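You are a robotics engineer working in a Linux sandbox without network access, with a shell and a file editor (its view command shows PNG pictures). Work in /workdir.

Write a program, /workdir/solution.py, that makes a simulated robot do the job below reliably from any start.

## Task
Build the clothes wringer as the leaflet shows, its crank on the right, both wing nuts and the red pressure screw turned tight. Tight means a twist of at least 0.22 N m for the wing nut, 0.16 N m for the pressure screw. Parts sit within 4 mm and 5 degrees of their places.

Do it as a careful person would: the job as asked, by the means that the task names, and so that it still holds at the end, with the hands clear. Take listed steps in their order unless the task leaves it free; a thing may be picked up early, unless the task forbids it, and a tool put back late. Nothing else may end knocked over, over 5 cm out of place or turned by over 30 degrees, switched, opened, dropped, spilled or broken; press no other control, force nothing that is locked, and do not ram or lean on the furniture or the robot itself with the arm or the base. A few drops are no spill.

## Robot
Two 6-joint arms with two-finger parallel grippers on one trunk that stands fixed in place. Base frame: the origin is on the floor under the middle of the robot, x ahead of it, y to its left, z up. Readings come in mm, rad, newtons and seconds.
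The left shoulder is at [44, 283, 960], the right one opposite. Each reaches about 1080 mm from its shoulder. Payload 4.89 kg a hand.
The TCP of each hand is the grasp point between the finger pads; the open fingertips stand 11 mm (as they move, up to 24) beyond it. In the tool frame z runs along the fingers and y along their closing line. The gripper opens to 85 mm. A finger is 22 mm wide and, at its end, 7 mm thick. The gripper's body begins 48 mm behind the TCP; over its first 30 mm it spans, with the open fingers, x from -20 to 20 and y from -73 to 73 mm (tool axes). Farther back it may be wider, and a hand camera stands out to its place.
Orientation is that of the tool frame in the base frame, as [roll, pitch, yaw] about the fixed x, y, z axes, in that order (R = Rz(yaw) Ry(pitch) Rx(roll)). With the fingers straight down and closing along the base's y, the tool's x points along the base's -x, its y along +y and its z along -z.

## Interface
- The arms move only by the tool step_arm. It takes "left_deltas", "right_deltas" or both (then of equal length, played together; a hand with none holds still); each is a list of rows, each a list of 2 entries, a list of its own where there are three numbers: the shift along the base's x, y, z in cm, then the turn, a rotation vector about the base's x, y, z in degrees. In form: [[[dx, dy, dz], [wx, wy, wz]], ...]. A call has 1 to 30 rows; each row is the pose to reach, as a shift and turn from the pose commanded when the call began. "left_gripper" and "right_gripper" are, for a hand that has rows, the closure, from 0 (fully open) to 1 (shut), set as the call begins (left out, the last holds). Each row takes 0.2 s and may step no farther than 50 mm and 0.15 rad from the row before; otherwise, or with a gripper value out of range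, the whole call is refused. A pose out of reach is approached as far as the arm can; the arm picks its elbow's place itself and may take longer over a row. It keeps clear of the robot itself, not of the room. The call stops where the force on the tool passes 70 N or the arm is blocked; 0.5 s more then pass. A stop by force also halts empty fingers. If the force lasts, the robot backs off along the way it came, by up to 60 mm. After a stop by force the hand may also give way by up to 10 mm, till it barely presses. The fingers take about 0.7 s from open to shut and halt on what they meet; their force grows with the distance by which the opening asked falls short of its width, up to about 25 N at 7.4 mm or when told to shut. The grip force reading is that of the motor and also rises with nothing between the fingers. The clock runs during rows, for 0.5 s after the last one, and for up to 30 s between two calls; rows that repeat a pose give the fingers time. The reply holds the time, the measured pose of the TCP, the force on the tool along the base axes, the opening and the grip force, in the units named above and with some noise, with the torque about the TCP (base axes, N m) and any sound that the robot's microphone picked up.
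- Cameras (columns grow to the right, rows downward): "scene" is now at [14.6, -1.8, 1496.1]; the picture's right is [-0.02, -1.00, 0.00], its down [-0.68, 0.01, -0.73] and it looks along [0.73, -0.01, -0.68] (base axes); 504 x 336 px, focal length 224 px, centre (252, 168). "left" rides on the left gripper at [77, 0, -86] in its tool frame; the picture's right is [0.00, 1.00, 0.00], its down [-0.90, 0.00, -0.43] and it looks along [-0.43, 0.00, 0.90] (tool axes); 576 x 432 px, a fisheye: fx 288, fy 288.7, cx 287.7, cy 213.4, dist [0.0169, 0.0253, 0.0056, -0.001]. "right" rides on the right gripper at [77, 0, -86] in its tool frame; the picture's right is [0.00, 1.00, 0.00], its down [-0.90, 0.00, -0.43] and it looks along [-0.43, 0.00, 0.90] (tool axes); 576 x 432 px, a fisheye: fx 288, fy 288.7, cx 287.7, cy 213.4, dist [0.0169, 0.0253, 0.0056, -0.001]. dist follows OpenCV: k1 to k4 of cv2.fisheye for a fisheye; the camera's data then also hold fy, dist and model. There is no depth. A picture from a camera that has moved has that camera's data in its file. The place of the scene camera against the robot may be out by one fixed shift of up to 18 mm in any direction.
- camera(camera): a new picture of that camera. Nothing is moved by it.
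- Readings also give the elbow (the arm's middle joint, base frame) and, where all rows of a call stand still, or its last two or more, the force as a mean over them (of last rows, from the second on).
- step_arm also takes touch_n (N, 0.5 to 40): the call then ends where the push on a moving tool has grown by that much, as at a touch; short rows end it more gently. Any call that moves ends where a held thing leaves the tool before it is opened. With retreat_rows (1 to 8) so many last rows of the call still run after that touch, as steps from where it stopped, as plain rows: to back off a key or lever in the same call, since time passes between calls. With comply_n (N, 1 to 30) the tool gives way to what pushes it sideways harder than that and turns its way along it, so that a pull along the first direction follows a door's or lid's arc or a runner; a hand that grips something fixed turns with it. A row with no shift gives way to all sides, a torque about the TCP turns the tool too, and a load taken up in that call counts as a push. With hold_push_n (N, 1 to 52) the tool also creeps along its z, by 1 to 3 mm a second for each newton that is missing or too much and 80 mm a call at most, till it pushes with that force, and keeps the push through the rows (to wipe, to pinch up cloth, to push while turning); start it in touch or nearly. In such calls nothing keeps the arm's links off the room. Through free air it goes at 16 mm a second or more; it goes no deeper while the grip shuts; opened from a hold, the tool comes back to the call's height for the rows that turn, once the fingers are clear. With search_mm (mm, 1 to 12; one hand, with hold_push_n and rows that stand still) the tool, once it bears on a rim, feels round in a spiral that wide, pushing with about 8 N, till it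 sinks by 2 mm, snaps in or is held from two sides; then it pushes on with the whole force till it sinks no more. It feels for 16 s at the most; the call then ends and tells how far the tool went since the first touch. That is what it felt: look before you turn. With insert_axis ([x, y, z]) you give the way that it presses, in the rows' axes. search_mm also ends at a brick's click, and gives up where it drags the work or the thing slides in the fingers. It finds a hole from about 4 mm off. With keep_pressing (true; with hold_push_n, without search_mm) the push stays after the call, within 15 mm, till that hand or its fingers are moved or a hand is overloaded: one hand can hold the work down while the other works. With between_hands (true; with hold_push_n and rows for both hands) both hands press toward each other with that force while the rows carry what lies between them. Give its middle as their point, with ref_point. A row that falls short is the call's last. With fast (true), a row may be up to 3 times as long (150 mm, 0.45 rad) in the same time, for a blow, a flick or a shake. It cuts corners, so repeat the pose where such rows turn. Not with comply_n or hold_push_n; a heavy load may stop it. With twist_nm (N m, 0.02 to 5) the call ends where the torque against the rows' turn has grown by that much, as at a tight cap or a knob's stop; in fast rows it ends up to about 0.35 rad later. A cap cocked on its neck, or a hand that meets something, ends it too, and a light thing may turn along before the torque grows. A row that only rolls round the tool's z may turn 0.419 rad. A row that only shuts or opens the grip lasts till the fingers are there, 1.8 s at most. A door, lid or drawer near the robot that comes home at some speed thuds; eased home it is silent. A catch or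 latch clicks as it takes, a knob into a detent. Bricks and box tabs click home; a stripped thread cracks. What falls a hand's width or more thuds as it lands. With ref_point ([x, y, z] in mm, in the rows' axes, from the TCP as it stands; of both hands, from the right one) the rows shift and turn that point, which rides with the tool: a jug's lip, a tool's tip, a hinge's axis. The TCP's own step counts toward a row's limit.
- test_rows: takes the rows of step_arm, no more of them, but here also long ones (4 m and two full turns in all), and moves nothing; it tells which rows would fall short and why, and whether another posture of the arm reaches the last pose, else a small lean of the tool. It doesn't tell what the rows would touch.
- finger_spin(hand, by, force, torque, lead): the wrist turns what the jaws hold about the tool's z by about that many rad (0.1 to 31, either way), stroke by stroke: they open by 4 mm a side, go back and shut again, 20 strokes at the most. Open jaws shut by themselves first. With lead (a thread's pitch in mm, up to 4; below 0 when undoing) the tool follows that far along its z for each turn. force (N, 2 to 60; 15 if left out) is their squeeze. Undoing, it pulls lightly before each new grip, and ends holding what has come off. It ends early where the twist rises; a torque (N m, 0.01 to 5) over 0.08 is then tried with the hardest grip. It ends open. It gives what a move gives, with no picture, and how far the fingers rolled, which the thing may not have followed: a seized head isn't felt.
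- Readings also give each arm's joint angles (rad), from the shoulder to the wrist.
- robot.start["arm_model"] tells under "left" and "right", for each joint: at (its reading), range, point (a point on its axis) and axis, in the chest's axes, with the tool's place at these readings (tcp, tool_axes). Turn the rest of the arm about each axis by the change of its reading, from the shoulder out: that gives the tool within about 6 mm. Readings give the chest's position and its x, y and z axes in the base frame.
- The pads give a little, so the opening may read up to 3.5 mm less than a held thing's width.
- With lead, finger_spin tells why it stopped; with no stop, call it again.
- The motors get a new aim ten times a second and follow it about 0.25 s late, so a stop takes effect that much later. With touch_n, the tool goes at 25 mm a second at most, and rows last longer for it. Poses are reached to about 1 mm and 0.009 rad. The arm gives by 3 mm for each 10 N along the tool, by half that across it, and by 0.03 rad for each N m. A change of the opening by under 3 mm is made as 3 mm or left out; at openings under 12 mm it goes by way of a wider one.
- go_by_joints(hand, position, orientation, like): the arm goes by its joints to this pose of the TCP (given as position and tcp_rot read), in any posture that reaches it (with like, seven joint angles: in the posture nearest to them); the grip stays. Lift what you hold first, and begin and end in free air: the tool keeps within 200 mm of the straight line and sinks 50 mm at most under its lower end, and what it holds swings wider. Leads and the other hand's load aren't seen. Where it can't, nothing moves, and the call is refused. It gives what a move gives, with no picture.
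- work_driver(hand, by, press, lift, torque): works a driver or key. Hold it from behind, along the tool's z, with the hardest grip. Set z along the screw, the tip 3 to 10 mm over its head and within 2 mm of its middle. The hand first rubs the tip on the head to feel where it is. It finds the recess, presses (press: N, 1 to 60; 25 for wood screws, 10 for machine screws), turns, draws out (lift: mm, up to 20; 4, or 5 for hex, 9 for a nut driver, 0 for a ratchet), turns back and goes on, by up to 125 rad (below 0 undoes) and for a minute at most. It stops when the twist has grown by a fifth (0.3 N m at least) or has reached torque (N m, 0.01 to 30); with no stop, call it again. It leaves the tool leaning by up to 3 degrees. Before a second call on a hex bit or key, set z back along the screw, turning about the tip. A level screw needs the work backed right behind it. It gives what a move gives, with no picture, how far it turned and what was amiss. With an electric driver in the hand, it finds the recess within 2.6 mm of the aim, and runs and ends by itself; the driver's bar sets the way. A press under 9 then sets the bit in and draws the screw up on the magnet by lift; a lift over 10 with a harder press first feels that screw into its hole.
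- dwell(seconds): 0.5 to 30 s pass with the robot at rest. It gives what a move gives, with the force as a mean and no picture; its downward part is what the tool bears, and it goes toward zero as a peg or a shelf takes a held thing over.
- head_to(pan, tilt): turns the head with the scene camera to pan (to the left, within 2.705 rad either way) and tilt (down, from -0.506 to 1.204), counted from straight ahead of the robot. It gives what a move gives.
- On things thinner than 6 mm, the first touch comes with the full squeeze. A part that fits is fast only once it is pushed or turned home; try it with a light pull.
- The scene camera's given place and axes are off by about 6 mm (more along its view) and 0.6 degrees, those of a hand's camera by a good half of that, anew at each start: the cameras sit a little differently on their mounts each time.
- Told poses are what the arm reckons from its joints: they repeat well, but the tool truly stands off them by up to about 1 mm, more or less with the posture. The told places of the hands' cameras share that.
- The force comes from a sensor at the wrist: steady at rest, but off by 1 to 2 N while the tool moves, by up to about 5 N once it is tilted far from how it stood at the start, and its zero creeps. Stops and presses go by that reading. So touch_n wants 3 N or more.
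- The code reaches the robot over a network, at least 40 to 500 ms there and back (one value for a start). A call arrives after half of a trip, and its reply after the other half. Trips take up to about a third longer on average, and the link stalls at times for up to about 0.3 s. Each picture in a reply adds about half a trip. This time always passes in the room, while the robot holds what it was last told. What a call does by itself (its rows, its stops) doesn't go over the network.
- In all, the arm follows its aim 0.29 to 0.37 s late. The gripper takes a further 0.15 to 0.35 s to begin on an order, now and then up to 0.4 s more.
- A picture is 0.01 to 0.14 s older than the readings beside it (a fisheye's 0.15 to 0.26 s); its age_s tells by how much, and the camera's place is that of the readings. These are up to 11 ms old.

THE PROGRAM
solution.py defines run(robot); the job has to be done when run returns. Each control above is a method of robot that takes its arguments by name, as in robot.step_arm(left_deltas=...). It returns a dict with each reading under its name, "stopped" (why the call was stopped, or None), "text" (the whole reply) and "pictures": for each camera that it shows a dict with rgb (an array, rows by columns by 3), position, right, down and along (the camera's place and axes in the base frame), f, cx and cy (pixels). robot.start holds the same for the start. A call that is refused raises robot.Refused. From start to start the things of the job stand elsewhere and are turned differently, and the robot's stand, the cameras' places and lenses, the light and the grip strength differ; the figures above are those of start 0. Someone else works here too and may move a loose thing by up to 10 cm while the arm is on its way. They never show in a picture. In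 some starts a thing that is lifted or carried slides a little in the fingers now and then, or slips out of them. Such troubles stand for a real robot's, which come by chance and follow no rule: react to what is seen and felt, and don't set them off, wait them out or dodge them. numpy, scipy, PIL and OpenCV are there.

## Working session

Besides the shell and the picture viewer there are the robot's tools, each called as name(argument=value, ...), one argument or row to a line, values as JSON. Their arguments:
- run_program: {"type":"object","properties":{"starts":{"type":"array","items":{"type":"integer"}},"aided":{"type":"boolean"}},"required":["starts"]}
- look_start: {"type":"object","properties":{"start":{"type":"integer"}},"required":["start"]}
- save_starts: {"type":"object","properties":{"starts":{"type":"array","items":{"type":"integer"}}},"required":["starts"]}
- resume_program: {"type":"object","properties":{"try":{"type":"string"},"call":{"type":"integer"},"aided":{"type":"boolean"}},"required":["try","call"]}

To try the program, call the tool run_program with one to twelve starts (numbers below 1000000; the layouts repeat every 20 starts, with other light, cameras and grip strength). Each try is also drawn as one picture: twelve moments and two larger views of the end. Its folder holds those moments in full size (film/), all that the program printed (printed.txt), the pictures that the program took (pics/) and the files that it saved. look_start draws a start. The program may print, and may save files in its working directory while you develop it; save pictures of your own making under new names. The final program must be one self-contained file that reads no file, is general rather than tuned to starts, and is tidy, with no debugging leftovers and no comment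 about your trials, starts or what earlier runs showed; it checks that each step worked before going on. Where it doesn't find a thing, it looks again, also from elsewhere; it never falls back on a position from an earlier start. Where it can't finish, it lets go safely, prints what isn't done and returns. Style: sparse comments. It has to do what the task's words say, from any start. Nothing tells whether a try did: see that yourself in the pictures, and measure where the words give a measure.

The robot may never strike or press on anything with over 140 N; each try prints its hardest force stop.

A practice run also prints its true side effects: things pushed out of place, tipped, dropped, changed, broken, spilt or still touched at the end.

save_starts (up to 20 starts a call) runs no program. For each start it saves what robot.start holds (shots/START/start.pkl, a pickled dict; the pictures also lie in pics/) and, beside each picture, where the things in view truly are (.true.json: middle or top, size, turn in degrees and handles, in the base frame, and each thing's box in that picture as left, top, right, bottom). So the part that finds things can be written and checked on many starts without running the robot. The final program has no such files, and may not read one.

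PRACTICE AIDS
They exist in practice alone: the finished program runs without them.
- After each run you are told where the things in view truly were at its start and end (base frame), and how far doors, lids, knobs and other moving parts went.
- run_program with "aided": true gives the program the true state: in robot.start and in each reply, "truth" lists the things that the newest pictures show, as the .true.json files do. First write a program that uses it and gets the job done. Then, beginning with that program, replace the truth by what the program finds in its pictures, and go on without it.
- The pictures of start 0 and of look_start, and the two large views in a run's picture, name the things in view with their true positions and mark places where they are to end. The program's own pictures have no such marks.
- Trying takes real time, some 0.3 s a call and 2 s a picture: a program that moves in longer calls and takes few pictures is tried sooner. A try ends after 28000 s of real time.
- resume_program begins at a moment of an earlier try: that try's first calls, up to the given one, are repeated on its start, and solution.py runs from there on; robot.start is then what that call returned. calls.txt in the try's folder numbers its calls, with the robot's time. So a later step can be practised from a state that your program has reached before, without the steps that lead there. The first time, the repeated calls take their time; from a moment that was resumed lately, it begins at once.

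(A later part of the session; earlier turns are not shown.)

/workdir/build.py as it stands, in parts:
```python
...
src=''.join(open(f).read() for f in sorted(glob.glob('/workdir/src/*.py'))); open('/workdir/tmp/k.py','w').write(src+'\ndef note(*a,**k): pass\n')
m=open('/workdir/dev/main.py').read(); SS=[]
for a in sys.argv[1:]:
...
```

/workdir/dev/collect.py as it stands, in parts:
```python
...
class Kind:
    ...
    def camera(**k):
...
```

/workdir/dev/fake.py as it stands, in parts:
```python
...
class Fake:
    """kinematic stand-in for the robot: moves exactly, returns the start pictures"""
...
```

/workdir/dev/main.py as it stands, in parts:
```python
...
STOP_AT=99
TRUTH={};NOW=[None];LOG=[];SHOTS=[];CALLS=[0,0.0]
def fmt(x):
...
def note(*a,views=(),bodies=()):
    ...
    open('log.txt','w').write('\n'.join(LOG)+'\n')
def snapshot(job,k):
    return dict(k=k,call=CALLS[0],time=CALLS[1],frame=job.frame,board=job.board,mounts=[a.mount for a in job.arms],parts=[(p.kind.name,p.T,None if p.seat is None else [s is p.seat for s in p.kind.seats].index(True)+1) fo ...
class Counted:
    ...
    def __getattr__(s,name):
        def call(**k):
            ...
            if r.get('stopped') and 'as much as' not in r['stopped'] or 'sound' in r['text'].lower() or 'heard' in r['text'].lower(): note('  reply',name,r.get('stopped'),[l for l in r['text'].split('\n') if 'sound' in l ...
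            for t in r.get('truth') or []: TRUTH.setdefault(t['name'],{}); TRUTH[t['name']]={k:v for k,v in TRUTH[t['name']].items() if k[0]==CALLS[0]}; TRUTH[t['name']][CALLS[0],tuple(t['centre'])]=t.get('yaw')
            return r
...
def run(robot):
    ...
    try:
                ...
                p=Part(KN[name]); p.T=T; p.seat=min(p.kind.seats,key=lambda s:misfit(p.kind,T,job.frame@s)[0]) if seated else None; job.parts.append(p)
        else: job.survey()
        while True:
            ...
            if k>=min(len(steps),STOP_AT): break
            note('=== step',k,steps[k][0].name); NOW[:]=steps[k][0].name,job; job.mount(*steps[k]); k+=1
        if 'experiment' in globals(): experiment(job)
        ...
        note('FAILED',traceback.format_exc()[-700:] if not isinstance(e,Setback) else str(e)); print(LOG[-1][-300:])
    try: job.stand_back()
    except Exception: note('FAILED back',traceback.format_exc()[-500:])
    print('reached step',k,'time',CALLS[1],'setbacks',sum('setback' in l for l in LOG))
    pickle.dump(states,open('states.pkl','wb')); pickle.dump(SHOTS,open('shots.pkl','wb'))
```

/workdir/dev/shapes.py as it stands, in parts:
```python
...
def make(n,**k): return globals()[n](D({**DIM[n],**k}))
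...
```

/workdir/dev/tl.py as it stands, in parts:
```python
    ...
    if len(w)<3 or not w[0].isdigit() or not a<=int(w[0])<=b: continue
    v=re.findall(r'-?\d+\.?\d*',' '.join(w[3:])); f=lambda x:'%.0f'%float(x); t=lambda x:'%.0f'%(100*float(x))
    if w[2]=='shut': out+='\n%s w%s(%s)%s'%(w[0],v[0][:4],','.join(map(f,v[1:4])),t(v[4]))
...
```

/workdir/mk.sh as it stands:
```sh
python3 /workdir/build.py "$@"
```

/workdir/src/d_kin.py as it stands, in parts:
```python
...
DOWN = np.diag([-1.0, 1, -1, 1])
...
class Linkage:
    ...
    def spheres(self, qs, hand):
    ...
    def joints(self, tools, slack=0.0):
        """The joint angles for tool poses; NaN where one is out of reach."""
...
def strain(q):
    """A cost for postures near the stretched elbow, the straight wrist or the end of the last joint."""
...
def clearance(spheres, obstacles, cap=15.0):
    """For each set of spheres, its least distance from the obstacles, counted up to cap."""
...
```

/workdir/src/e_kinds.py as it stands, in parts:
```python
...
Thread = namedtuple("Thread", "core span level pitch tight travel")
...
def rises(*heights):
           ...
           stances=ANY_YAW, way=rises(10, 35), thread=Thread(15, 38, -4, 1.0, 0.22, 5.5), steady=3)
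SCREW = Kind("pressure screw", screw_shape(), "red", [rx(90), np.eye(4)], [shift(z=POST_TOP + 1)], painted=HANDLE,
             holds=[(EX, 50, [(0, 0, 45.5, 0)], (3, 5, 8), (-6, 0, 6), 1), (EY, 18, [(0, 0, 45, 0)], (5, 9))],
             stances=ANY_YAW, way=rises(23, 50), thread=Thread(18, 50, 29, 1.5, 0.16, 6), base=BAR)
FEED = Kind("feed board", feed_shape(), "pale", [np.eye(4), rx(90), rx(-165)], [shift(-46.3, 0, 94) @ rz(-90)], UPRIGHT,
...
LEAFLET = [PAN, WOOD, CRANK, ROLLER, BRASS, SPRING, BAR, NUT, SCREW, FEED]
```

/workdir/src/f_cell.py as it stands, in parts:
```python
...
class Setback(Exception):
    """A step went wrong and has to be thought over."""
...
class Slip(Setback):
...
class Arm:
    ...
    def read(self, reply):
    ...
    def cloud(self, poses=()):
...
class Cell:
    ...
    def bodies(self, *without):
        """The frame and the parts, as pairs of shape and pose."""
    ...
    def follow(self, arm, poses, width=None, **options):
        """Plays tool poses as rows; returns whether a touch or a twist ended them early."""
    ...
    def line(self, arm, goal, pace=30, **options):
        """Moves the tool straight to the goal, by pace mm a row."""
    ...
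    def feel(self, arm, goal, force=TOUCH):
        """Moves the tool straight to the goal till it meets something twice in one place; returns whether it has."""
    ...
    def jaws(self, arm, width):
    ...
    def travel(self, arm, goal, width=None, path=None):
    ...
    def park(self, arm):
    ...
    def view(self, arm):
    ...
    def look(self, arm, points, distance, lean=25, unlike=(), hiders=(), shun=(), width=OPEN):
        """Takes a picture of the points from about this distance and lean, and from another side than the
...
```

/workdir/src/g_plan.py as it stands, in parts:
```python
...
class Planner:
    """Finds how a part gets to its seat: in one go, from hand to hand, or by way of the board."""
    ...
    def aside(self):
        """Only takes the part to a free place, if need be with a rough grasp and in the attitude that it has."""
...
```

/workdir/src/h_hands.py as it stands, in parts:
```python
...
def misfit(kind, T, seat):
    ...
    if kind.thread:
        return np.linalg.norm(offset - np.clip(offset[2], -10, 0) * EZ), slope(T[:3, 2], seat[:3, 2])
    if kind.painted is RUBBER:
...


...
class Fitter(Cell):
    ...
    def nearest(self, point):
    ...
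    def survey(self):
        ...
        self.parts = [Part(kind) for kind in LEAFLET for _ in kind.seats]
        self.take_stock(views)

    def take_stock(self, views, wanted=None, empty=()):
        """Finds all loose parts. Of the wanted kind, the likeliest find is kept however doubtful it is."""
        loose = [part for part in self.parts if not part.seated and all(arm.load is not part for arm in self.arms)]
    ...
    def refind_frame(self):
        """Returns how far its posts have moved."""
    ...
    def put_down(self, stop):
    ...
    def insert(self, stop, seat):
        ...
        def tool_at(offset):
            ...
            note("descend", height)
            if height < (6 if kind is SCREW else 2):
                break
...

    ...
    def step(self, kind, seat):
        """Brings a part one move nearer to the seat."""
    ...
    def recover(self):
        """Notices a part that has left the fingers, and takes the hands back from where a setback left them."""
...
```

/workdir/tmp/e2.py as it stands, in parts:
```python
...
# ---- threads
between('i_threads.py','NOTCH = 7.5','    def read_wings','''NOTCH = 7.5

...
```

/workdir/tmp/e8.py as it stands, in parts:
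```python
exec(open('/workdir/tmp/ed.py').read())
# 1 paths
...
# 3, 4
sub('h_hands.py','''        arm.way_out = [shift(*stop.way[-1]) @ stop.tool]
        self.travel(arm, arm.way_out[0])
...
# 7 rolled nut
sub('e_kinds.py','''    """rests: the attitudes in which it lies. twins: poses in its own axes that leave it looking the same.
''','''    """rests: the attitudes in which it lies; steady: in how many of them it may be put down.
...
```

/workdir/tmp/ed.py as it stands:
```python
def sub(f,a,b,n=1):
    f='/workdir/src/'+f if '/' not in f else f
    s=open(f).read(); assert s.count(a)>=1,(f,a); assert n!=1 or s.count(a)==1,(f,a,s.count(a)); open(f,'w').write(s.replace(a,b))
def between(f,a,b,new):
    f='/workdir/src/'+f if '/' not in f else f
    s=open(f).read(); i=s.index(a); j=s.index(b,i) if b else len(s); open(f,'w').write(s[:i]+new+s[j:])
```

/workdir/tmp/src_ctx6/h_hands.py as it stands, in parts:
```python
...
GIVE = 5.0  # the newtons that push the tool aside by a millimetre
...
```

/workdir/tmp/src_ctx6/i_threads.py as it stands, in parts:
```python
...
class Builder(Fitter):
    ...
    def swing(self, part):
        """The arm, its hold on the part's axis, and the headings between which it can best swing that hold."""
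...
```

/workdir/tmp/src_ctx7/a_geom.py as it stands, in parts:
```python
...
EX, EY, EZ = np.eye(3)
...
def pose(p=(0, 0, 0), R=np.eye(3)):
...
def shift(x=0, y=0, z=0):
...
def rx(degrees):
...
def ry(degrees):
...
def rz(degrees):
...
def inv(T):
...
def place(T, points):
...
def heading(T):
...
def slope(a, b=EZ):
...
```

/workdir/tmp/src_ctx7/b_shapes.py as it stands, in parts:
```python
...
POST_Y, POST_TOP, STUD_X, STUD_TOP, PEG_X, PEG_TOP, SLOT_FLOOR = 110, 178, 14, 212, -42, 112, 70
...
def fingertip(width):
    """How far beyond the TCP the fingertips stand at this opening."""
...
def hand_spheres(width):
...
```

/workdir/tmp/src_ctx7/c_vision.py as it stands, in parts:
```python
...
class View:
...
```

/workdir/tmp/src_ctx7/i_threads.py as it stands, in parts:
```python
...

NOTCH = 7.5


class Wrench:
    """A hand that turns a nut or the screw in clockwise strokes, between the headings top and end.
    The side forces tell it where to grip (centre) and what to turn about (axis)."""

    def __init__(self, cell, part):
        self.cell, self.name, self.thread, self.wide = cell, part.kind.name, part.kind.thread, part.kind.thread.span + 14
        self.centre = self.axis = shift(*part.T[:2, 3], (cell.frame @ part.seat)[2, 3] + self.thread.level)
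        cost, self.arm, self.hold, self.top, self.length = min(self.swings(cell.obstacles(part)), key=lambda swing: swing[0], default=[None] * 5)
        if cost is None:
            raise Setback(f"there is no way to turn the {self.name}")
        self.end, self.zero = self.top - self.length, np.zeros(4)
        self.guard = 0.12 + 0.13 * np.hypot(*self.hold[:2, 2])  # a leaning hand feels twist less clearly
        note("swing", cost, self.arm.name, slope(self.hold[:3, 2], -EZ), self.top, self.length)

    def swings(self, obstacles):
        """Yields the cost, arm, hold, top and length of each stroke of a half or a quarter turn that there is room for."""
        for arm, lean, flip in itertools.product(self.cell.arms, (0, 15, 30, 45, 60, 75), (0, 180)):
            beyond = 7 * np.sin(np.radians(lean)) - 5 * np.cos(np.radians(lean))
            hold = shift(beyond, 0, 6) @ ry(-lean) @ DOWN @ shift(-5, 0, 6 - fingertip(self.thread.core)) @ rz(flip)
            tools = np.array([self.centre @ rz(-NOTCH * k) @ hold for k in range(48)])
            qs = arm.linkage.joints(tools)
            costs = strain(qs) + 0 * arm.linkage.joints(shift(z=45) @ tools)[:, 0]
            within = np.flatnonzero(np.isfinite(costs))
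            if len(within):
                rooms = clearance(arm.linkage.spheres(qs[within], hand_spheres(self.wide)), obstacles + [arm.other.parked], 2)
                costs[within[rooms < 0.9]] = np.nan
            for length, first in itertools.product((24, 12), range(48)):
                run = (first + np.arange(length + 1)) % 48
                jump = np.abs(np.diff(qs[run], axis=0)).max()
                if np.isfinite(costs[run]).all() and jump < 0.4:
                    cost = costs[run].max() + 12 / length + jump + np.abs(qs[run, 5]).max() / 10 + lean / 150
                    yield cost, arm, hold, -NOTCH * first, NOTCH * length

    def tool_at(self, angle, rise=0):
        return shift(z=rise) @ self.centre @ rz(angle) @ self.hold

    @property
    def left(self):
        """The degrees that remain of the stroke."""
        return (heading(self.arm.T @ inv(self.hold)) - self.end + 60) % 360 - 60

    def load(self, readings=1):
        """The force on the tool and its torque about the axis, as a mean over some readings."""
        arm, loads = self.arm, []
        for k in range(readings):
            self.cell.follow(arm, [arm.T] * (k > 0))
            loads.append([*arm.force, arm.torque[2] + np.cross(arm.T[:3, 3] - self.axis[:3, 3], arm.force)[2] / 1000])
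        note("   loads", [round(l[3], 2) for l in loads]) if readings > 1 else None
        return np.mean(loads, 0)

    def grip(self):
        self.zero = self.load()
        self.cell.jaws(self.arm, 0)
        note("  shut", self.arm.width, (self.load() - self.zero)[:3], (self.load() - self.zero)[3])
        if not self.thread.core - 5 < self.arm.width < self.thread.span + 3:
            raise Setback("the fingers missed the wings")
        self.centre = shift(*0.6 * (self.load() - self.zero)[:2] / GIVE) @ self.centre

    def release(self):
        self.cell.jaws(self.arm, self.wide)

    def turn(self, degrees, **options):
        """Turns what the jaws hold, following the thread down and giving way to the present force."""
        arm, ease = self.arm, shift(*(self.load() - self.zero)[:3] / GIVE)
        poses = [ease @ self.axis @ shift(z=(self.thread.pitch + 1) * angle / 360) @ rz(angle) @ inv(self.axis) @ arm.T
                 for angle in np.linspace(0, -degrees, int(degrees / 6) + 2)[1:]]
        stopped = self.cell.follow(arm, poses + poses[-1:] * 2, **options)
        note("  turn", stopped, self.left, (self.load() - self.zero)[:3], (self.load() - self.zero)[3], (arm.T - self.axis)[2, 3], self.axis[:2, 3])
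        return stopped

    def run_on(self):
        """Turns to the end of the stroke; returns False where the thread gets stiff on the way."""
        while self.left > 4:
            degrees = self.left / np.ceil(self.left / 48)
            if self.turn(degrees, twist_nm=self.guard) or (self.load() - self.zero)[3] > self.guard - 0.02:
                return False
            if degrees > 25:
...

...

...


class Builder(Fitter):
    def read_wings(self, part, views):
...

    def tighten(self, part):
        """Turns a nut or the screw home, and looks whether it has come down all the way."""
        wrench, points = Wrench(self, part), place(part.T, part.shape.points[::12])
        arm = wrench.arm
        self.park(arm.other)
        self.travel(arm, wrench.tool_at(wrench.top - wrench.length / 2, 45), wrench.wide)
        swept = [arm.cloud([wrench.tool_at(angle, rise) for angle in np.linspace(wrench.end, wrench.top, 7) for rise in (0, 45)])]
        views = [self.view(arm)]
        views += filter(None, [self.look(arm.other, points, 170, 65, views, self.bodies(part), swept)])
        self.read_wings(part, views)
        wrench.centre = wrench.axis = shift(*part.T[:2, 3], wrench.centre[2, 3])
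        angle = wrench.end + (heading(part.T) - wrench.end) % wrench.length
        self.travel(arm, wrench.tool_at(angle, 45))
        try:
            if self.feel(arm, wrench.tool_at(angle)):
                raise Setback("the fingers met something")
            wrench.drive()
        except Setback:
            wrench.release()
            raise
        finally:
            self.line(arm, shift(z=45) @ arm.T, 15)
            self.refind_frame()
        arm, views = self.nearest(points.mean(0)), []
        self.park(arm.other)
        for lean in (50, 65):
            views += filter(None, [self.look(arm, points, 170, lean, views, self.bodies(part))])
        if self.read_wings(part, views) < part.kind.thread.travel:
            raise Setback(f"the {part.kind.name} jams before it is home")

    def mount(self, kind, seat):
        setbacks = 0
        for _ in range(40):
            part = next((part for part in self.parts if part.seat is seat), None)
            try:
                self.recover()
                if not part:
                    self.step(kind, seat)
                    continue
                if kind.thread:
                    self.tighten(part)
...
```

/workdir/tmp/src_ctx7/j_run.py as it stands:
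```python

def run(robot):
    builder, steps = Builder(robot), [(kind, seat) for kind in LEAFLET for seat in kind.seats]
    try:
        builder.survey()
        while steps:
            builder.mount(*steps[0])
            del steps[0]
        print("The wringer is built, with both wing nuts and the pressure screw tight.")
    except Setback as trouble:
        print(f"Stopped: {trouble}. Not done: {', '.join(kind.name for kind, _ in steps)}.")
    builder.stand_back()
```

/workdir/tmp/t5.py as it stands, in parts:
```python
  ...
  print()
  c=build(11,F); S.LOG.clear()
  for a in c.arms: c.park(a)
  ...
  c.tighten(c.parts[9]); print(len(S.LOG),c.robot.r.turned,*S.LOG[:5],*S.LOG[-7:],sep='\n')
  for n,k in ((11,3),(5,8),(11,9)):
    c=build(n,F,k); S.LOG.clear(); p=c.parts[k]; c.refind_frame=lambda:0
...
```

```bash
cd /workdir && cat > tmp/e9.py <<'EOF'
exec(open('/workdir/tmp/ed.py').read())
sub('e_kinds.py','[shift(z=POST_TOP + 1)]','[shift(z=POST_TOP + 3)]')
sub('e_kinds.py','way=rises(23, 50), thread=Thread(18, 50, 29, 1.5, 0.16, 6)','way=rises(21, 48), thread=Thread(18, 50, 27, 1.5, 0.16, 7.5)')
sub('h_hands.py','np.clip(offset[2], -10, 0)','np.clip(offset[2], -12, 0)')
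sub('h_hands.py','(6 if kind is SCREW else 2)','(4 if kind is SCREW else 2)')
between('i_threads.py','class Wrench:','    def tool_at(self','''class Wrench:
    """A hand that turns a nut or the screw clockwise, between the headings top and end: to and fro while the thread
    runs free, in one short pull once it is stiff. The side forces tell it where to grip (centre) and what to turn about (axis)."""

    def __init__(self, cell, part):
        self.cell, self.part, self.thread, self.wide = cell, part, part.kind.thread, part.kind.thread.span + 14
        self.centre = self.axis = shift(*part.T[:2, 3], (cell.frame @ part.seat)[2, 3] + self.thread.level)
        cost, self.arm, self.hold, self.top, self.length = min(self.swings(), key=lambda swing: swing[0], default=[None] * 5)
        if cost is None:
            raise Setback(f"there is no way to turn the {part.kind.name}")
        self.end, self.zero = self.top - self.length, np.zeros(4)
        self.guard = 0.12 + 0.13 * np.hypot(*self.hold[:2, 2])  # a leaning hand feels twist less clearly
        note("swing", cost, self.arm.name, slope(self.hold[:3, 2], -EZ), self.top, self.length, (heading(part.T) - self.top + 30) % 180 - 30, part.stiff)

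    def swings(self):
        """Yields the cost, arm, hold, top and length of each stroke that there is room for."""
        obstacles = self.cell.obstacles(self.part)
        for arm, lean, flip in itertools.product(self.cell.arms, (0, 15, 30, 45, 60, 75), (0, 180)):
            beyond = 7 * np.sin(np.radians(lean)) - 5 * np.cos(np.radians(lean))
            hold = shift(beyond, 0, 6) @ ry(-lean) @ DOWN @ shift(-5, 0, 6 - fingertip(self.thread.core)) @ rz(flip)
            tools = np.array([self.centre @ rz(-NOTCH * k) @ hold for k in range(48)])
            qs = arm.linkage.joints(tools)
            costs = strain(qs) + 0 * arm.linkage.joints(shift(z=45) @ tools)[:, 0]
            within = np.flatnonzero(np.isfinite(costs))
            if len(within):
                rooms = clearance(arm.linkage.spheres(qs[within], hand_spheres(self.wide)), obstacles + [arm.other.parked], 2)
                costs[within[rooms < 0.9]] = np.nan
            for length, first in itertools.product((7, 4) if self.part.stiff else (24, 12), range(48)):
                run = (first + np.arange(length + 1)) % 48
                jump = np.abs(np.diff(qs[run], axis=0)).max()
                if np.isfinite(costs[run]).all() and jump < 0.4:
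                    cost = costs[run].max() + 12 / length + jump + np.abs(qs[run, 5]).max() / 10 + lean / 150
                    if self.part.stiff:
                        # With a lead of 25 to 55 degrees the pads' edges drive the wings; at 90 only friction on the tips does.
                        lead = (heading(self.part.T) + NOTCH * first + 30) % 180 - 30
                        cost += max(25 - lead, 0) / 3 + max(lead - 35, 0) / 9
                    yield cost, arm, hold, -NOTCH * first, NOTCH * length

    def start(self):
        """The heading of the first grip."""
        if self.part.stiff:
            return self.top
        return self.end + (heading(self.part.T) - 20 * (self.length == 180) - self.end) % self.length

''')
between('i_threads.py','    def grip(self):','class Builder','''    @property
    def on_tips(self):
        return self.arm.width > self.thread.span - 5

    def grip(self):
        """Shuts the jaws on the hub; on the tips of the wings only so far that they cannot snap past them."""
        self.zero = self.load()
        self.cell.jaws(self.arm, self.thread.span - 3.5)
        if self.arm.width < self.thread.span - 2:
            with suppress(Slip):
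                self.cell.jaws(self.arm, 0)
        note("  shut", self.arm.width, (self.load() - self.zero)[:3], (self.load() - self.zero)[3])
        if not self.thread.core - 5 < self.arm.width < self.thread.span + 3:
            raise Setback("the fingers missed the wings")
        self.centre = shift(*0.6 * (self.load() - self.zero)[:2] / GIVE) @ self.centre

    def release(self):
        with suppress(Slip):
            self.cell.jaws(self.arm, self.wide)

    def turn(self, degrees, pace, twist):
        """Turns what the jaws hold, following the thread down and giving way to the present force;
        returns whether it has met this much more twist."""
        arm, ease = self.arm, shift(*(self.load() - self.zero)[:3] / GIVE)
        poses = [ease @ self.axis @ shift(z=(self.thread.pitch + 1) * angle / 360) @ rz(angle) @ inv(self.axis) @ arm.T
                 for angle in np.linspace(0, -degrees, int(degrees / pace) + 2)[1:]]
        stopped = self.cell.follow(arm, poses + poses[-1:] * 2, twist_nm=twist)
        note("  turn", stopped, self.left, (self.load() - self.zero)[:3], (self.load() - self.zero)[3], (arm.T - self.axis)[2, 3], self.axis[:2, 3], arm.width)
        return stopped

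    def run_on(self):
        """Turns to the end of the stroke; returns False where the thread seems to get stiff on the way."""
        width, tips = self.arm.width, self.on_tips
        while self.left > 4:
            degrees = self.left / np.ceil(self.left / (32 if tips else 48))
            stopped = self.turn(degrees, 6, self.guard)
            if tips and abs(self.arm.width - width) > 0.85:
                raise Slip("the fingers slide over the wings")
            if stopped or (self.load() - self.zero)[3] > self.guard - 0.02:
                return False
            if degrees > 25:
                error = np.linalg.solve(np.eye(2) - rz(-degrees)[:2, :2], (self.load() - self.zero)[:2] / GIVE)
                self.axis = shift(*np.clip(0.3 * error, -0.5, 0.5)) @ self.axis
        return True

    def probe(self, degrees, twist):
        """Turns slowly up to this twist and lets go; returns the twist that it bore, against the reading with open jaws."""
        wanted = twist - (self.load() - self.zero)[3]
        if wanted > 0.04:
            self.turn(np.clip(0.8 * self.left, 1, degrees), 1.5, max(wanted, self.guard))
        held = self.load(3)
        self.release()
        twist = (held - self.load(3))[3]
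        note("  probe", twist)
        return twist

    def run_down(self):
        """Turns till the thread gets stiff or the wings fall out of step; returns the twist that it has surely borne."""
        for _ in range(int(14 * 360 / self.length) + 30):
            if self.left < 4:
                back = [self.tool_at(angle) for angle in np.arange(self.end, self.top + 1, NOTCH)]
                self.cell.follow(self.arm, back + back[-1:] * 2)
            self.grip()
            if self.thread.core + 4 < self.arm.width < self.thread.span - 2:
                return 0
            if self.run_on():
                self.release()
                continue
            twist = self.probe(6, 0.4)
            if twist > STIFF:
                self.part.stiff = True
                return twist - 0.15
        raise Setback(f"the {self.part.kind.name} does not get tight")

    def pull(self, enough):
        """Returns the twist that the thread has surely borne: in two probes running, or in one with much to spare."""
        self.part.pulls += 1
        twist = 0
        for _ in range(5):
            self.grip()
            tips, before = self.on_tips, twist
            twist = self.probe(7 if tips else 30, enough + 0.12)
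            sure, self.part.stiff = max(min(before, twist), twist - 0.15), max(before, twist) > STIFF
            if sure > enough or self.left < 2 or (tips and twist < before - 0.03):
                break
        return sure

    def drive(self):
        """Returns whether the thread is tight."""
        enough = self.thread.tight + max(0.09 - 0.02 * self.part.pulls, 0.03)
        try:
            return (self.pull(enough) if self.part.stiff else self.run_down()) > enough
        except Slip:
            note("  slip", self.arm.width, self.left)
            self.part.stiff = True
            return False


''')
sub('i_threads.py','NOTCH = 7.5\n','NOTCH = 7.5\nSTIFF = 0.1\n')
between('i_threads.py','    def tighten(self, part):',None,'''    def tighten(self, part):
        """Has one go at a nut or the screw; returns whether it is tight and has come down all the way."""
        wrench, points = Wrench(self, part), place(part.T, part.shape.points[::12])
        arm = wrench.arm
        self.park(arm.other)
        self.travel(arm, wrench.tool_at(wrench.top - wrench.length / 2, 45), wrench.wide)
        swept = [arm.cloud([wrench.tool_at(angle, rise) for angle in np.linspace(wrench.end, wrench.top, 7) for rise in (0, 45)])]
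        views = [self.view(arm)]
        views += filter(None, [self.look(arm.other, points, 170, 65, views, self.bodies(part), swept)])
        self.read_wings(part, views)
        wrench.centre = wrench.axis = shift(*part.T[:2, 3], wrench.centre[2, 3])
        self.travel(arm, wrench.tool_at(wrench.start(), 45))
        try:
            if self.feel(arm, wrench.tool_at(wrench.start())):
                raise Setback("the fingers met something")
            tight = wrench.drive()
        finally:
            wrench.release()
            self.line(arm, shift(z=45) @ arm.T, 15)
            self.refind_frame()
        arm, views = self.nearest(points.mean(0)), []
        self.park(arm.other)
        for lean in (50, 65):
            views += filter(None, [self.look(arm, points, 170, lean, views, self.bodies(part))])
        if self.read_wings(part, views) < part.kind.thread.travel and tight:
            raise Setback(f"the {part.kind.name} jams before it is home")
        return tight

    def advance(self, kind, seat):
        """Makes the next move towards a filled seat; returns whether none is left to make."""
        part = next((part for part in self.parts if part.seat is seat), None)
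        if part is None:
            self.step(kind, seat)
            return False
        return not kind.thread or self.tighten(part)

    def stand_back(self):
        """Puts down what a hand still holds, and takes both hands clear."""
        for arm in self.arms:
            if arm.load:
                plan = Planner(self, arm.load).aside()
                if plan is None:
                    raise Setback(f"there is no place for the {arm.load.kind.name}")
                self.put_down(plan.then)
        for arm in self.arms:
            self.park(arm)
        return True

    def persist(self, action, *arguments):
        """Repeats an action till it reports success, and starts afresh after each setback."""
        setbacks = 0
        for _ in range(40):
            try:
                self.recover()
                if action(*arguments):
                    return
            except Setback as trouble:
                note("setback", str(trouble))
                setbacks += 1
                if setbacks > 8:
                    raise
                with suppress(Setback):
                    self.recover()
                    for arm in self.arms:
                        self.park(arm)
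        raise Setback("the step does not come to an end")
''')
sub('h_hands.py','''        self.take_stock(views)

''','''        self.take_stock(views)
        return True

''')
open('/workdir/src/j_run.py','w').write('''

def run(robot):
    builder, steps = Builder(robot), [(kind, seat) for kind in LEAFLET for seat in kind.seats]
    try:
        builder.persist(builder.survey)
        while steps:
            builder.persist(builder.advance, *steps[0])
            del steps[0]
        print("The wringer is built, with both wing nuts and the pressure screw tight.")
    except Setback as trouble:
        print(f"Stopped: {trouble}. Not done: {', '.join(kind.name for kind, _ in steps)}.")
    try:
        builder.persist(builder.stand_back)
    except Setback as trouble:
        print(f"The hands are not clear: {trouble}.")
''')
f='/workdir/dev/main.py'
sub(f,'job.survey()','job.persist(job.survey)')
sub(f,'job.mount(*steps[k])','job.persist(job.advance,*steps[k])')
sub(f,'job.stand_back()','job.persist(job.stand_back)')
sub('/workdir/dev/tl.py',"' '.join(w[3:])); f=","' '.join(w[3:])); f=")
EOF
python3 tmp/e9.py && ./mk.sh && sed -n '/def survey/,/def take_stock/p' src/h_hands.py
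```

```text
    def survey(self):
        for x, yaw in ((620, 30), (520, 0), (680, 50)):
            views = []
            for arm in self.arms:
                self.travel(arm, shift(x, arm.side * 230, 1090) @ rz(-arm.side * yaw) @ ry(-20) @ DOWN)
                views.append(self.view(arm))
            frame = find_frame(views)
            if frame.support > 0.35:
                break
        else:
            raise Setback("the frame is nowhere to be seen")
        self.frame = self.board = frame.T
        views += self.sweep(BOARD_LOOKS[:2] + FRAME_LOOKS[:1] + BOARD_LOOKS[2:] + FRAME_LOOKS[1:])
        frame, mounts = calibrate(self.frame, views)
        for arm in self.arms:
            arm.mount = arm.mount @ mounts[arm.name]
        self.frame, self.board = frame.T, frame.T @ shift(z=-1.2)
        self.parts = [Part(kind) for kind in LEAFLET for _ in kind.seats]
        self.take_stock(views)
        return True

    def take_stock(self, views, wanted=None, empty=()):
```

```bash
cd /workdir && python3 -c "
import json,glob
for f in sorted(glob.glob('shots/0/pics/*.true.json'))[:3]:
    d=json.load(open(f))
    for t in (d if isinstance(d,list) else d.get('things',d)):
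        if 'crank' in t['name'] or 'frame' in t['name']: print(f[-20:],t)
"; ls runs/023_start41; cat tmp/w9.py
```

```text
s/000_left.true.json {'name': 'wringer frame', 'centre': [827.0, -9.0, 855.0], 'size': [256.0, 134.0, 212.0], 'yaw': -90.0, 'tilt': 0, 'foot_top_z': [749.0, 961.0], 'box': [19, 214, 236, 373]}
s/000_left.true.json {'name': 'crank roller', 'centre': [771.0, -241.0, 771.0], 'size': [311.0, 38.0, 91.0], 'yaw': 0.0, 'tilt': 90, 'foot_top_z': [752.0, 790.0], 'box': [21, 130, 69, 287]}
/000_right.true.json {'name': 'wringer frame', 'centre': [827.0, -9.0, 855.0], 'size': [256.0, 134.0, 212.0], 'yaw': -90.0, 'tilt': 0, 'foot_top_z': [749.0, 961.0], 'box': [362, 273, 571, 433]}
/000_right.true.json {'name': 'crank roller', 'centre': [771.0, -241.0, 771.0], 'size': [311.0, 38.0, 91.0], 'yaw': 0.0, 'tilt': 90, 'foot_top_z': [752.0, 790.0], 'box': [294, 217, 363, 367]}
/000_scene.true.json {'name': 'wringer frame', 'centre': [827.0, -9.0, 855.0], 'size': [256.0, 134.0, 212.0], 'yaw': -90.0, 'tilt': 0, 'foot_top_z': [749.0, 961.0], 'box': [225, 127, 280, 174]}
/000_scene.true.json {'name': 'crank roller', 'centre': [771.0, -241.0, 771.0], 'size': [311.0, 38.0, 91.0], 'yaw': 0.0, 'tilt': 90, 'foot_top_z': [752.0, 790.0], 'box': [290, 148, 307, 196]}
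calls.txt
film
film.png
log.txt
pics
printed.txt
shots.pkl
solution.py
states.pkl
import sys; sys.path[:0]=['/workdir/dev']
from sv import *
def views_of(s):
    vs=[]
    for d in s['views']:
        v=View.__new__(View); vars(v).update(d); v.rgb=cv2.imdecode(d['rgb'],1); v.colours=None; v.tensor=structure_tensor(v.rgb); v.blockers=[(hand_shape(round(v.width)),d['blockers'][0][1])]; vs.append(v)
    return vs
ims=[]
for n in (41,42,48,51):
    run=f'023_start{n}'; S=pickle.load(open(f'/workdir/runs/{run}/shots.pkl','rb')); St=pickle.load(open(f'/workdir/runs/{run}/states.pkl','rb')); out=[]
    for nm,step in (('plain roller',5),('brass bearing',7),('leaf spring',8),('top bar',9),('feed board',13)):
        ss=[s for s in S if s['bodies'][0][0]==nm][-(1 if nm!='feed board' else 4):]; vs=[v for s in ss for v in views_of(s)]; F=St[step]['frame']
        others=[(FRAME,F)]+[(KN[a].shape,T) for a,T,seated in St[step]['parts'] if seated and a!='crank roller']
        rolls=np.arange(-40,41,2); sc=[match(CRANK,F@CRANK.seats[0]@rx(r),vs,St[0]['board'],others)[0] for r in rolls]; out.append('%s %d(%.2f)'%(nm[:5],rolls[np.argmax(sc)],max(sc)-np.median(sc)))
    print(n,out)
    v=max(vs,key=lambda v:v.open_to(place(F,box([0],[-135,-160],[24,50,86])),others).sum()); ims.append(full(v,[(CRANK.shape,F@CRANK.seats[0])],0.68))
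cv2.imwrite('/workdir/tmp/a.png',tool.grid(ims,4))
```

```bash
cd /workdir/tmp && export OMP_NUM_THREADS=1 OPENBLAS_NUM_THREADS=1 && time python3 w1.py && time python3 w8.py
```

```text
45 left [-97.  61. 333.] [0.34 0.86 0.9  2.59 1.35 2.37] [30.0, 30.0, 30.0, 30.0, 30.0, 30.0, 30.0, 30.0, 30.0, 30.0, 30.0, 30.0, 30.0, 30.0, 30.0, 30.0, 30.0, 30.0, 30.0, 30.0, 30.0] True
45 right [-69.  68. 218.] [0.41 1.3  0.83 3.7  2.27 1.57] [30.0, 30.0, 30.0, 30.0, 30.0, 30.0, 30.0, 30.0, 30.0, 30.0, 30.0, 30.0, 30.0, 30.0, 26.7, 30.0, 30.0, 30.0, 30.0, 30.0, 22.4] False
46 left [-15. 170. 276.] [-0.02  0.89  0.65  1.24  0.95  2.26] [30.0, 30.0, 30.0, 30.0, 30.0, 30.0, 30.0, 30.0, 30.0, 30.0, 30.0, 30.0, 30.0, 30.0, 30.0, 30.0, 30.0, 30.0, 30.0, 29.3, 30.0] True
46 right [-34. 116. 249.] [ 0.68  1.32  0.69  3.6   2.5  -0.04] [30.0, 30.0, 30.0, 30.0, 30.0, 30.0, 30.0, 30.0, 30.0, 30.0, 30.0, 30.0, 30.0, 30.0, 30.0, 30.0, 30.0, 30.0, 30.0, 29.3, 30.0] True
57 left [-16. 169. 276.] [0.06 0.92 0.61 1.29 0.93 2.35] [30.0, 30.0, 30.0, 30.0, 30.0, 30.0, 30.0, 30.0, 30.0, 30.0, 30.0, 30.0, 30.0, 30.0, 30.0, 30.0, 30.0, 30.0, 30.0, 27.7, 30.0] True
57 right [-35. 116. 250.] [ 0.62  1.2   0.94  3.72  2.46 -0.01] [30.0, 30.0, 30.0, 30.0, 30.0, 30.0, 30.0, 30.0, 30.0, 30.0, 30.0, 30.0, 30.0, 30.0, 30.0, 30.0, 30.0, 30.0, 30.0, 27.7, 30.0] False
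[('wing', array([-240.,  -32.,   -3.])), ('pres', array([-115.,  -56.,    6.])), ('feed', array([-106., -393.,   10.]))]
55 [[0.95, -0.29, -0.1, -108.25], [-0.11, -0.0, -0.99, -157.52], [0.28, 0.96, -0.03, 8.25]] sunk -0.5
761 0 []
aside 3.969214386493948 14.449400663375854
63 [[0.96, -0.29, 0.04, -109.18], [0.03, -0.04, -1.0, -156.94], [0.29, 0.96, -0.03, 7.14]] sunk 0.7
808 0 []
aside 3.687639292183001 13.350311040878296
67 [[0.96, -0.29, 0.05, -109.31], [0.04, -0.03, -1.0, -157.35], [0.29, 0.96, -0.02, 7.53]] sunk 0.2
808 0 []
aside 3.7038320662794058 13.385124683380127
71 [[0.99, -0.16, 0.01, -108.69], [0.02, 0.03, -1.0, -157.86], [0.16, 0.99, 0.03, 7.54]] sunk -0.2
772 127 [(38, 30), (38, 45), (38, 60), (38, 75), (38, 90), (38, 105)]
seat 3.2272734211693646 0.25234532356262207
73 [[0.94, 0.3, 0.16, -106.55], [0.15, 0.06, -0.99, -158.51], [-0.3, 0.95, 0.01, 7.0]] sunk 0.5
816 0 []
aside 4.122952808109013 16.442973375320435
real	0m2.670s
user	0m2.570s
sys	0m0.075s

real	1m2.525s
user	1m2.433s
sys	0m0.080s
```

```bash
cd /workdir && python3 - <<'EOF'
exec(open('/workdir/tmp/ed.py').read())
f='/workdir/dev/main.py'
sub(f,"            for t in r.get('truth') or []: ","            for t in r.get('truth') or []: LAST[t['name']]=(CALLS[0],t)\n            for t in r.get('truth') or []: ")
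sub(f,"TRUTH={};","TRUTH={};LAST={};")
sub(f,"def snapshot(job,k):","""def rel(t):
    F=LAST['wringer frame'][1]; d=place(rz(-F['yaw']-90),np.subtract(t['centre'],F['centre'])); return '(%.0f %.0f %.0f)/%.0f/%s'%(d[0],d[1],t['centre'][2],(t['yaw']-F['yaw']+90)%180-90,t['tilt'])
def snapshot(job,k):
    if k>3 and 'crank roller' in LAST: note('crank',LAST['crank roller'][0],rel(LAST['crank roller'][1]),'plain',rel(LAST['plain roller'][1]) if k>4 else '')""")
sub(f,"    print('reached step'","""    if LAST:
        with suppress(Exception): print('END',*[t['name'][:4]+rel(t) for t in job.robot.camera(camera='scene')['truth'] if t['name'].split()[-1] in ' '.join(x.name for x in LEAFLET).split() and 'parts' not in t['name']])
    print('reached step'""")
EOF
./mk.sh; cat > tmp/t6.py <<'EOF'
from t5 import *
import sys
rng=np.random.default_rng(1)
class F(fake.Fake):
    """a nut with wings"""
    wings=0; turned=0; stiff_at=2160; cmd=85; core=15; span=38; rate=0.016; hand=None
    def res(s): return max(0,s.turned-s.stiff_at)*s.rate
    def move(s,d): s.turned+=d; s.wings-=d
    def step_arm(s,**a):
        h=[h for h in('left','right') if h+'_deltas' in a][0]
        head=lambda r:S.heading(S.pose(R=Rotation.from_euler('xyz',r[h+'_tcp_rot']).as_matrix())@S.rx(180)@S.pose(R=np.eye(3)))
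        def hd(r):
            y=Rotation.from_euler('xyz',r[h+'_tcp_rot']).as_matrix()[:,1]; return np.degrees(np.arctan2(y[1],y[0]))-90
        a0=hd(s.r); r=fake.Fake.step_arm(s,**a); a1=hd(r); tq=0
        if h+'_gripper' in a: s.cmd=85.3*(1-a[h+'_gripper'])
        if s.cmd<s.span+0.5:
            lead=lambda x:(s.wings-x+60)%180-60
            wid=lambda l:max(s.core,min(s.span*abs(np.sin(np.radians(l)))+4*abs(np.cos(np.radians(l))),s.span) if abs(l)>55 else s.core+(abs(l)-27)*0.65)
            ang=a0; total=(a0-a1+90)%360-90
            def close():
                while abs(lead(ang))<55 and wid(lead(ang))>max(s.cmd,s.core) and (s.res()<0.3 or lead(ang)<0): s.move(np.sign(lead(ang))*0.5)
            close(); base=min(s.res(),0.3)*(26<lead(ang)<55); tq=base
            for k in range(int(round(total*2))):
                l=lead(ang); cap=0.7 if 26.5<l<55 else 0.11 if l<27 else max(0.15+(90-l)*0.009,0.05)
                if wid(l)<s.cmd: cap=-1
                ang-=0.5
                if s.res()<cap: s.move(0.5)
                tq=min(s.res(),max(cap,0))
                if 'twist_nm' in a and tq-base>a['twist_nm']:
                    r['stopped']='asked'; R=Rotation.from_rotvec([0,0,np.radians(ang-a1)]); r[h+'_tcp_rot']=(R*Rotation.from_euler('xyz',r[h+'_tcp_rot'])).as_euler('xyz'); break
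            close()
            if total>1 or h+'_gripper' in a: s.tq=tq
            r[h+'_gripper_width']=max(s.cmd,wid(lead(ang)))
            if total>20: s.move(rng.normal(0,1.2)+s.drift) if s.res()==0 else None
        else: s.tq=0
        r[h+'_wrist_torque']=[0,0,s.tq+rng.normal(0,0.04)]
        return r
for n in (11,5,4,0,8,19,5,4):
  for k in (9,10):
    c=build(n,F); S.LOG.clear(); f=c.robot.r; f.stiff_at=2160+rng.uniform(0,180); f.drift=rng.choice((-0.6,0,0.6)); p=c.parts[k]; f.wings=rng.uniform(0,180)
    for a in c.arms: c.park(a)
    def rw(part,views): part.T=S.shift(*part.T[:3,3])@S.rz(f.wings); return 8
    rw(p,0); c.read_wings=rw; c.refind_frame=lambda:0; c.look=lambda *a,**k:None; c.view=lambda a:None
    import builtins; _open=builtins.open
    try: c.persist(c.advance,p.kind,p.seat); ok='ok'
    except S.Setback as e: ok=str(e)
    print(n,k,ok,'final %.2f'%f.res(),'rounds',[('S' if 'True' in l else 'F')+l.split()[-2][:-3] for l in S.LOG if 'swing' in l][:12],'probes',[l.split()[-1] for l in S.LOG if 'probe' in l][-8:],[l for l in S.LOG if 'setback' in l][:2])
EOF
cd tmp && export OMP_NUM_THREADS=1 OPENBLAS_NUM_THREADS=1 && time python3 t6.py
```

```text
11 9 ok final 0.54 rounds ['F-4', 'F64', 'S37'] probes ['-0.00', '0.55'] []
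11 10 ok final 0.45 rounds ['F134', 'F63', 'S26'] probes ['0.22', '0.49'] []
5 9 ok final 0.53 rounds ['F117', 'F62', 'S35'] probes ['0.36', '0.50'] []
5 10 ok final 0.49 rounds ['F121', 'S30'] probes ['0.34', '0.47'] []
4 9 ok final 0.50 rounds ['F90', 'S28'] probes ['0.49'] []
4 10 ok final 0.49 rounds ['F66', 'S27'] probes ['-0.00', '0.28', '0.48'] []
0 9 ok final 0.48 rounds ['F18', 'S27'] probes ['0.19', '0.41', '0.45'] []
0 10 ok final 0.43 rounds ['F132', 'S25'] probes ['0.03', '0.01', '0.24', '0.34', '0.40'] []
8 9 ok final 0.49 rounds ['F44', 'F63', 'S27'] probes ['0.34', '0.55'] []
8 10 ok final 0.51 rounds ['F77', 'S30'] probes ['0.41', '0.46'] []
19 9 ok final 0.52 rounds ['F-20', 'F117', 'S33'] probes ['0.45', '0.52'] []
19 10 ok final 0.53 rounds ['F22', 'F62', 'S54'] probes ['0.48'] []
5 9 ok final 0.43 rounds ['F133', 'F116', 'S27'] probes ['0.50'] []
5 10 ok final 0.54 rounds ['F120', 'S27'] probes ['0.29', '0.46', '0.61'] []
4 9 ok final 0.49 rounds ['F84', 'S31'] probes ['0.41', '0.48'] []
4 10 ok final 0.49 rounds ['F-10', 'S23'] probes ['-0.03', '0.40', '0.47'] []
real	0m11.256s
user	0m10.995s
sys	0m0.161s
```

```bash
cd /workdir && python3 - <<'EOF'
exec(open('/workdir/tmp/ed.py').read())
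sub('i_threads.py','1.5, max(wanted, self.guard))','1.5, max(wanted, 0.12))')
sub('i_threads.py','enough + 0.12)','enough + 0.1)')
EOF
./mk.sh; cd tmp && export OMP_NUM_THREADS=1 OPENBLAS_NUM_THREADS=1 && python3 t6.py | cut -c1-100 | head -8; python3 - <<'EOF'
import re
s=open('/workdir/tmp/t5.py').read()
i=s.index("  c=build(11,F); S.LOG.clear()"); j=s.index("  for n,k in ((11,3)")
open('/workdir/tmp/t5.py','w').write(s[:i]+s[j:])
EOF
time python3 t5.py 2>&1 | tail -22 | cut -c1-400
```

```text
11 9 ok final 0.43 rounds ['F-4', 'F64', 'S37'] probes ['-0.00', '0.44', '0.44'] []
11 10 ok final 0.49 rounds ['F131', 'S30'] probes ['0.27', '0.41', '0.49'] []
5 9 ok final 0.43 rounds ['F56', 'F116', 'S27'] probes ['0.33', '0.36', '0.37'] []
5 10 ok final 0.41 rounds ['F105', 'S73', 'S61'] probes ['0.25', '0.30', '0.21', '0.36', '0.30'] []
4 9 ok final 0.43 rounds ['F112', 'S26'] probes ['0.31', '0.45', '0.48'] []
4 10 ok final 0.49 rounds ['F103', 'S44'] probes ['0.41', '0.26', '0.43', '0.49'] []
0 9 ok final 0.49 rounds ['F114', 'S32'] probes ['-0.01', '0.08', '0.02', '0.25', '0.47'] []
0 10 ok final 0.46 rounds ['F94', 'S33'] probes ['-0.02', '0.17', '0.49'] []
0 l0/180 r0/180 l15/90 | 1 l30/90 r30/90 r45/90 | 2 l0/180 r0/180 l0/180 | 3 l0/180 r15/90 l15/90 | 4 l30/90 r30/90 r45/90 | 5 r60/90 r45/90 r45/90 | 6 l0/180 r0/180 l15/90 | 7 l15/90 r45/90 l30/90 | 8 l30/90 r45/90 l45/90 | 9 l0/180 r0/180 r0/180 | 10 l15/90 r60/90 l30/90 | 11 l15/90 r45/90 l45/90 | 12 l0/180 r15/90 l0/180 | 13 l15/90 r15/90 l30/90 | 14 l0/180 r0/180 r15/90 | 15 l0/180 r0/180 l0/
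22 0s   leg False (0.0 0.0 32.5) (0.0 0.0 0.0)
23 0s   leg False (0.0 0.0 0.0) (0.0 0.0 0.0)
23 0s descend -1.50
28 0s confirm 0.07 331.77 (2.4 1.5) (2.2 -0.5 -0.6 -0.2 -1.1 1.5) #1
SB the fingers missed the part
SB there is no free way for the arm
33 0s measure 0.07 120.00 (-0.8 0.1 -0.4 0.5 0.6 -0.4) (0.8 0.5 0.9) #2
33 0s plan top bar hand (3.3 left 0.3)
40 0s grip 15.00 20 (0.0 0.0 0.0)
41 0s plan top bar hand (3.1 left 59.9)
50 0s frame 0.05 196.45 (-0.5 0.8 0.0 -0.0 -0.0 -0.1)
62 0s   leg False (0.0 0.0 0.0) (0.0 0.0 0.0)
62 0s descend -1.50
66 0s confirm 0.11 179.02 (2.2 1.6) (2.0 0.7 -0.5 -1.6 -0.2 -1.5) #4
SB the pressure screw is nowhere to be seen
222.0801076889038
172 0s close pressure screw 0.19 (67.3 124.8) (136.6 -167.4 16.0) 96.44
194 0s stock top bar (0.4) ((-97.2 -494.5 2.8)) T194:(-215 25 5)/93.0 194:(-186 -74 6)/166
194 0s stock pressure screw (0.2) ((122.6 -270.3 -8.5)) T194:(-215 25 5)/93.0 194:(-186 -7
real	4m11.718s
user	4m11.259s
sys	0m0.570s
```

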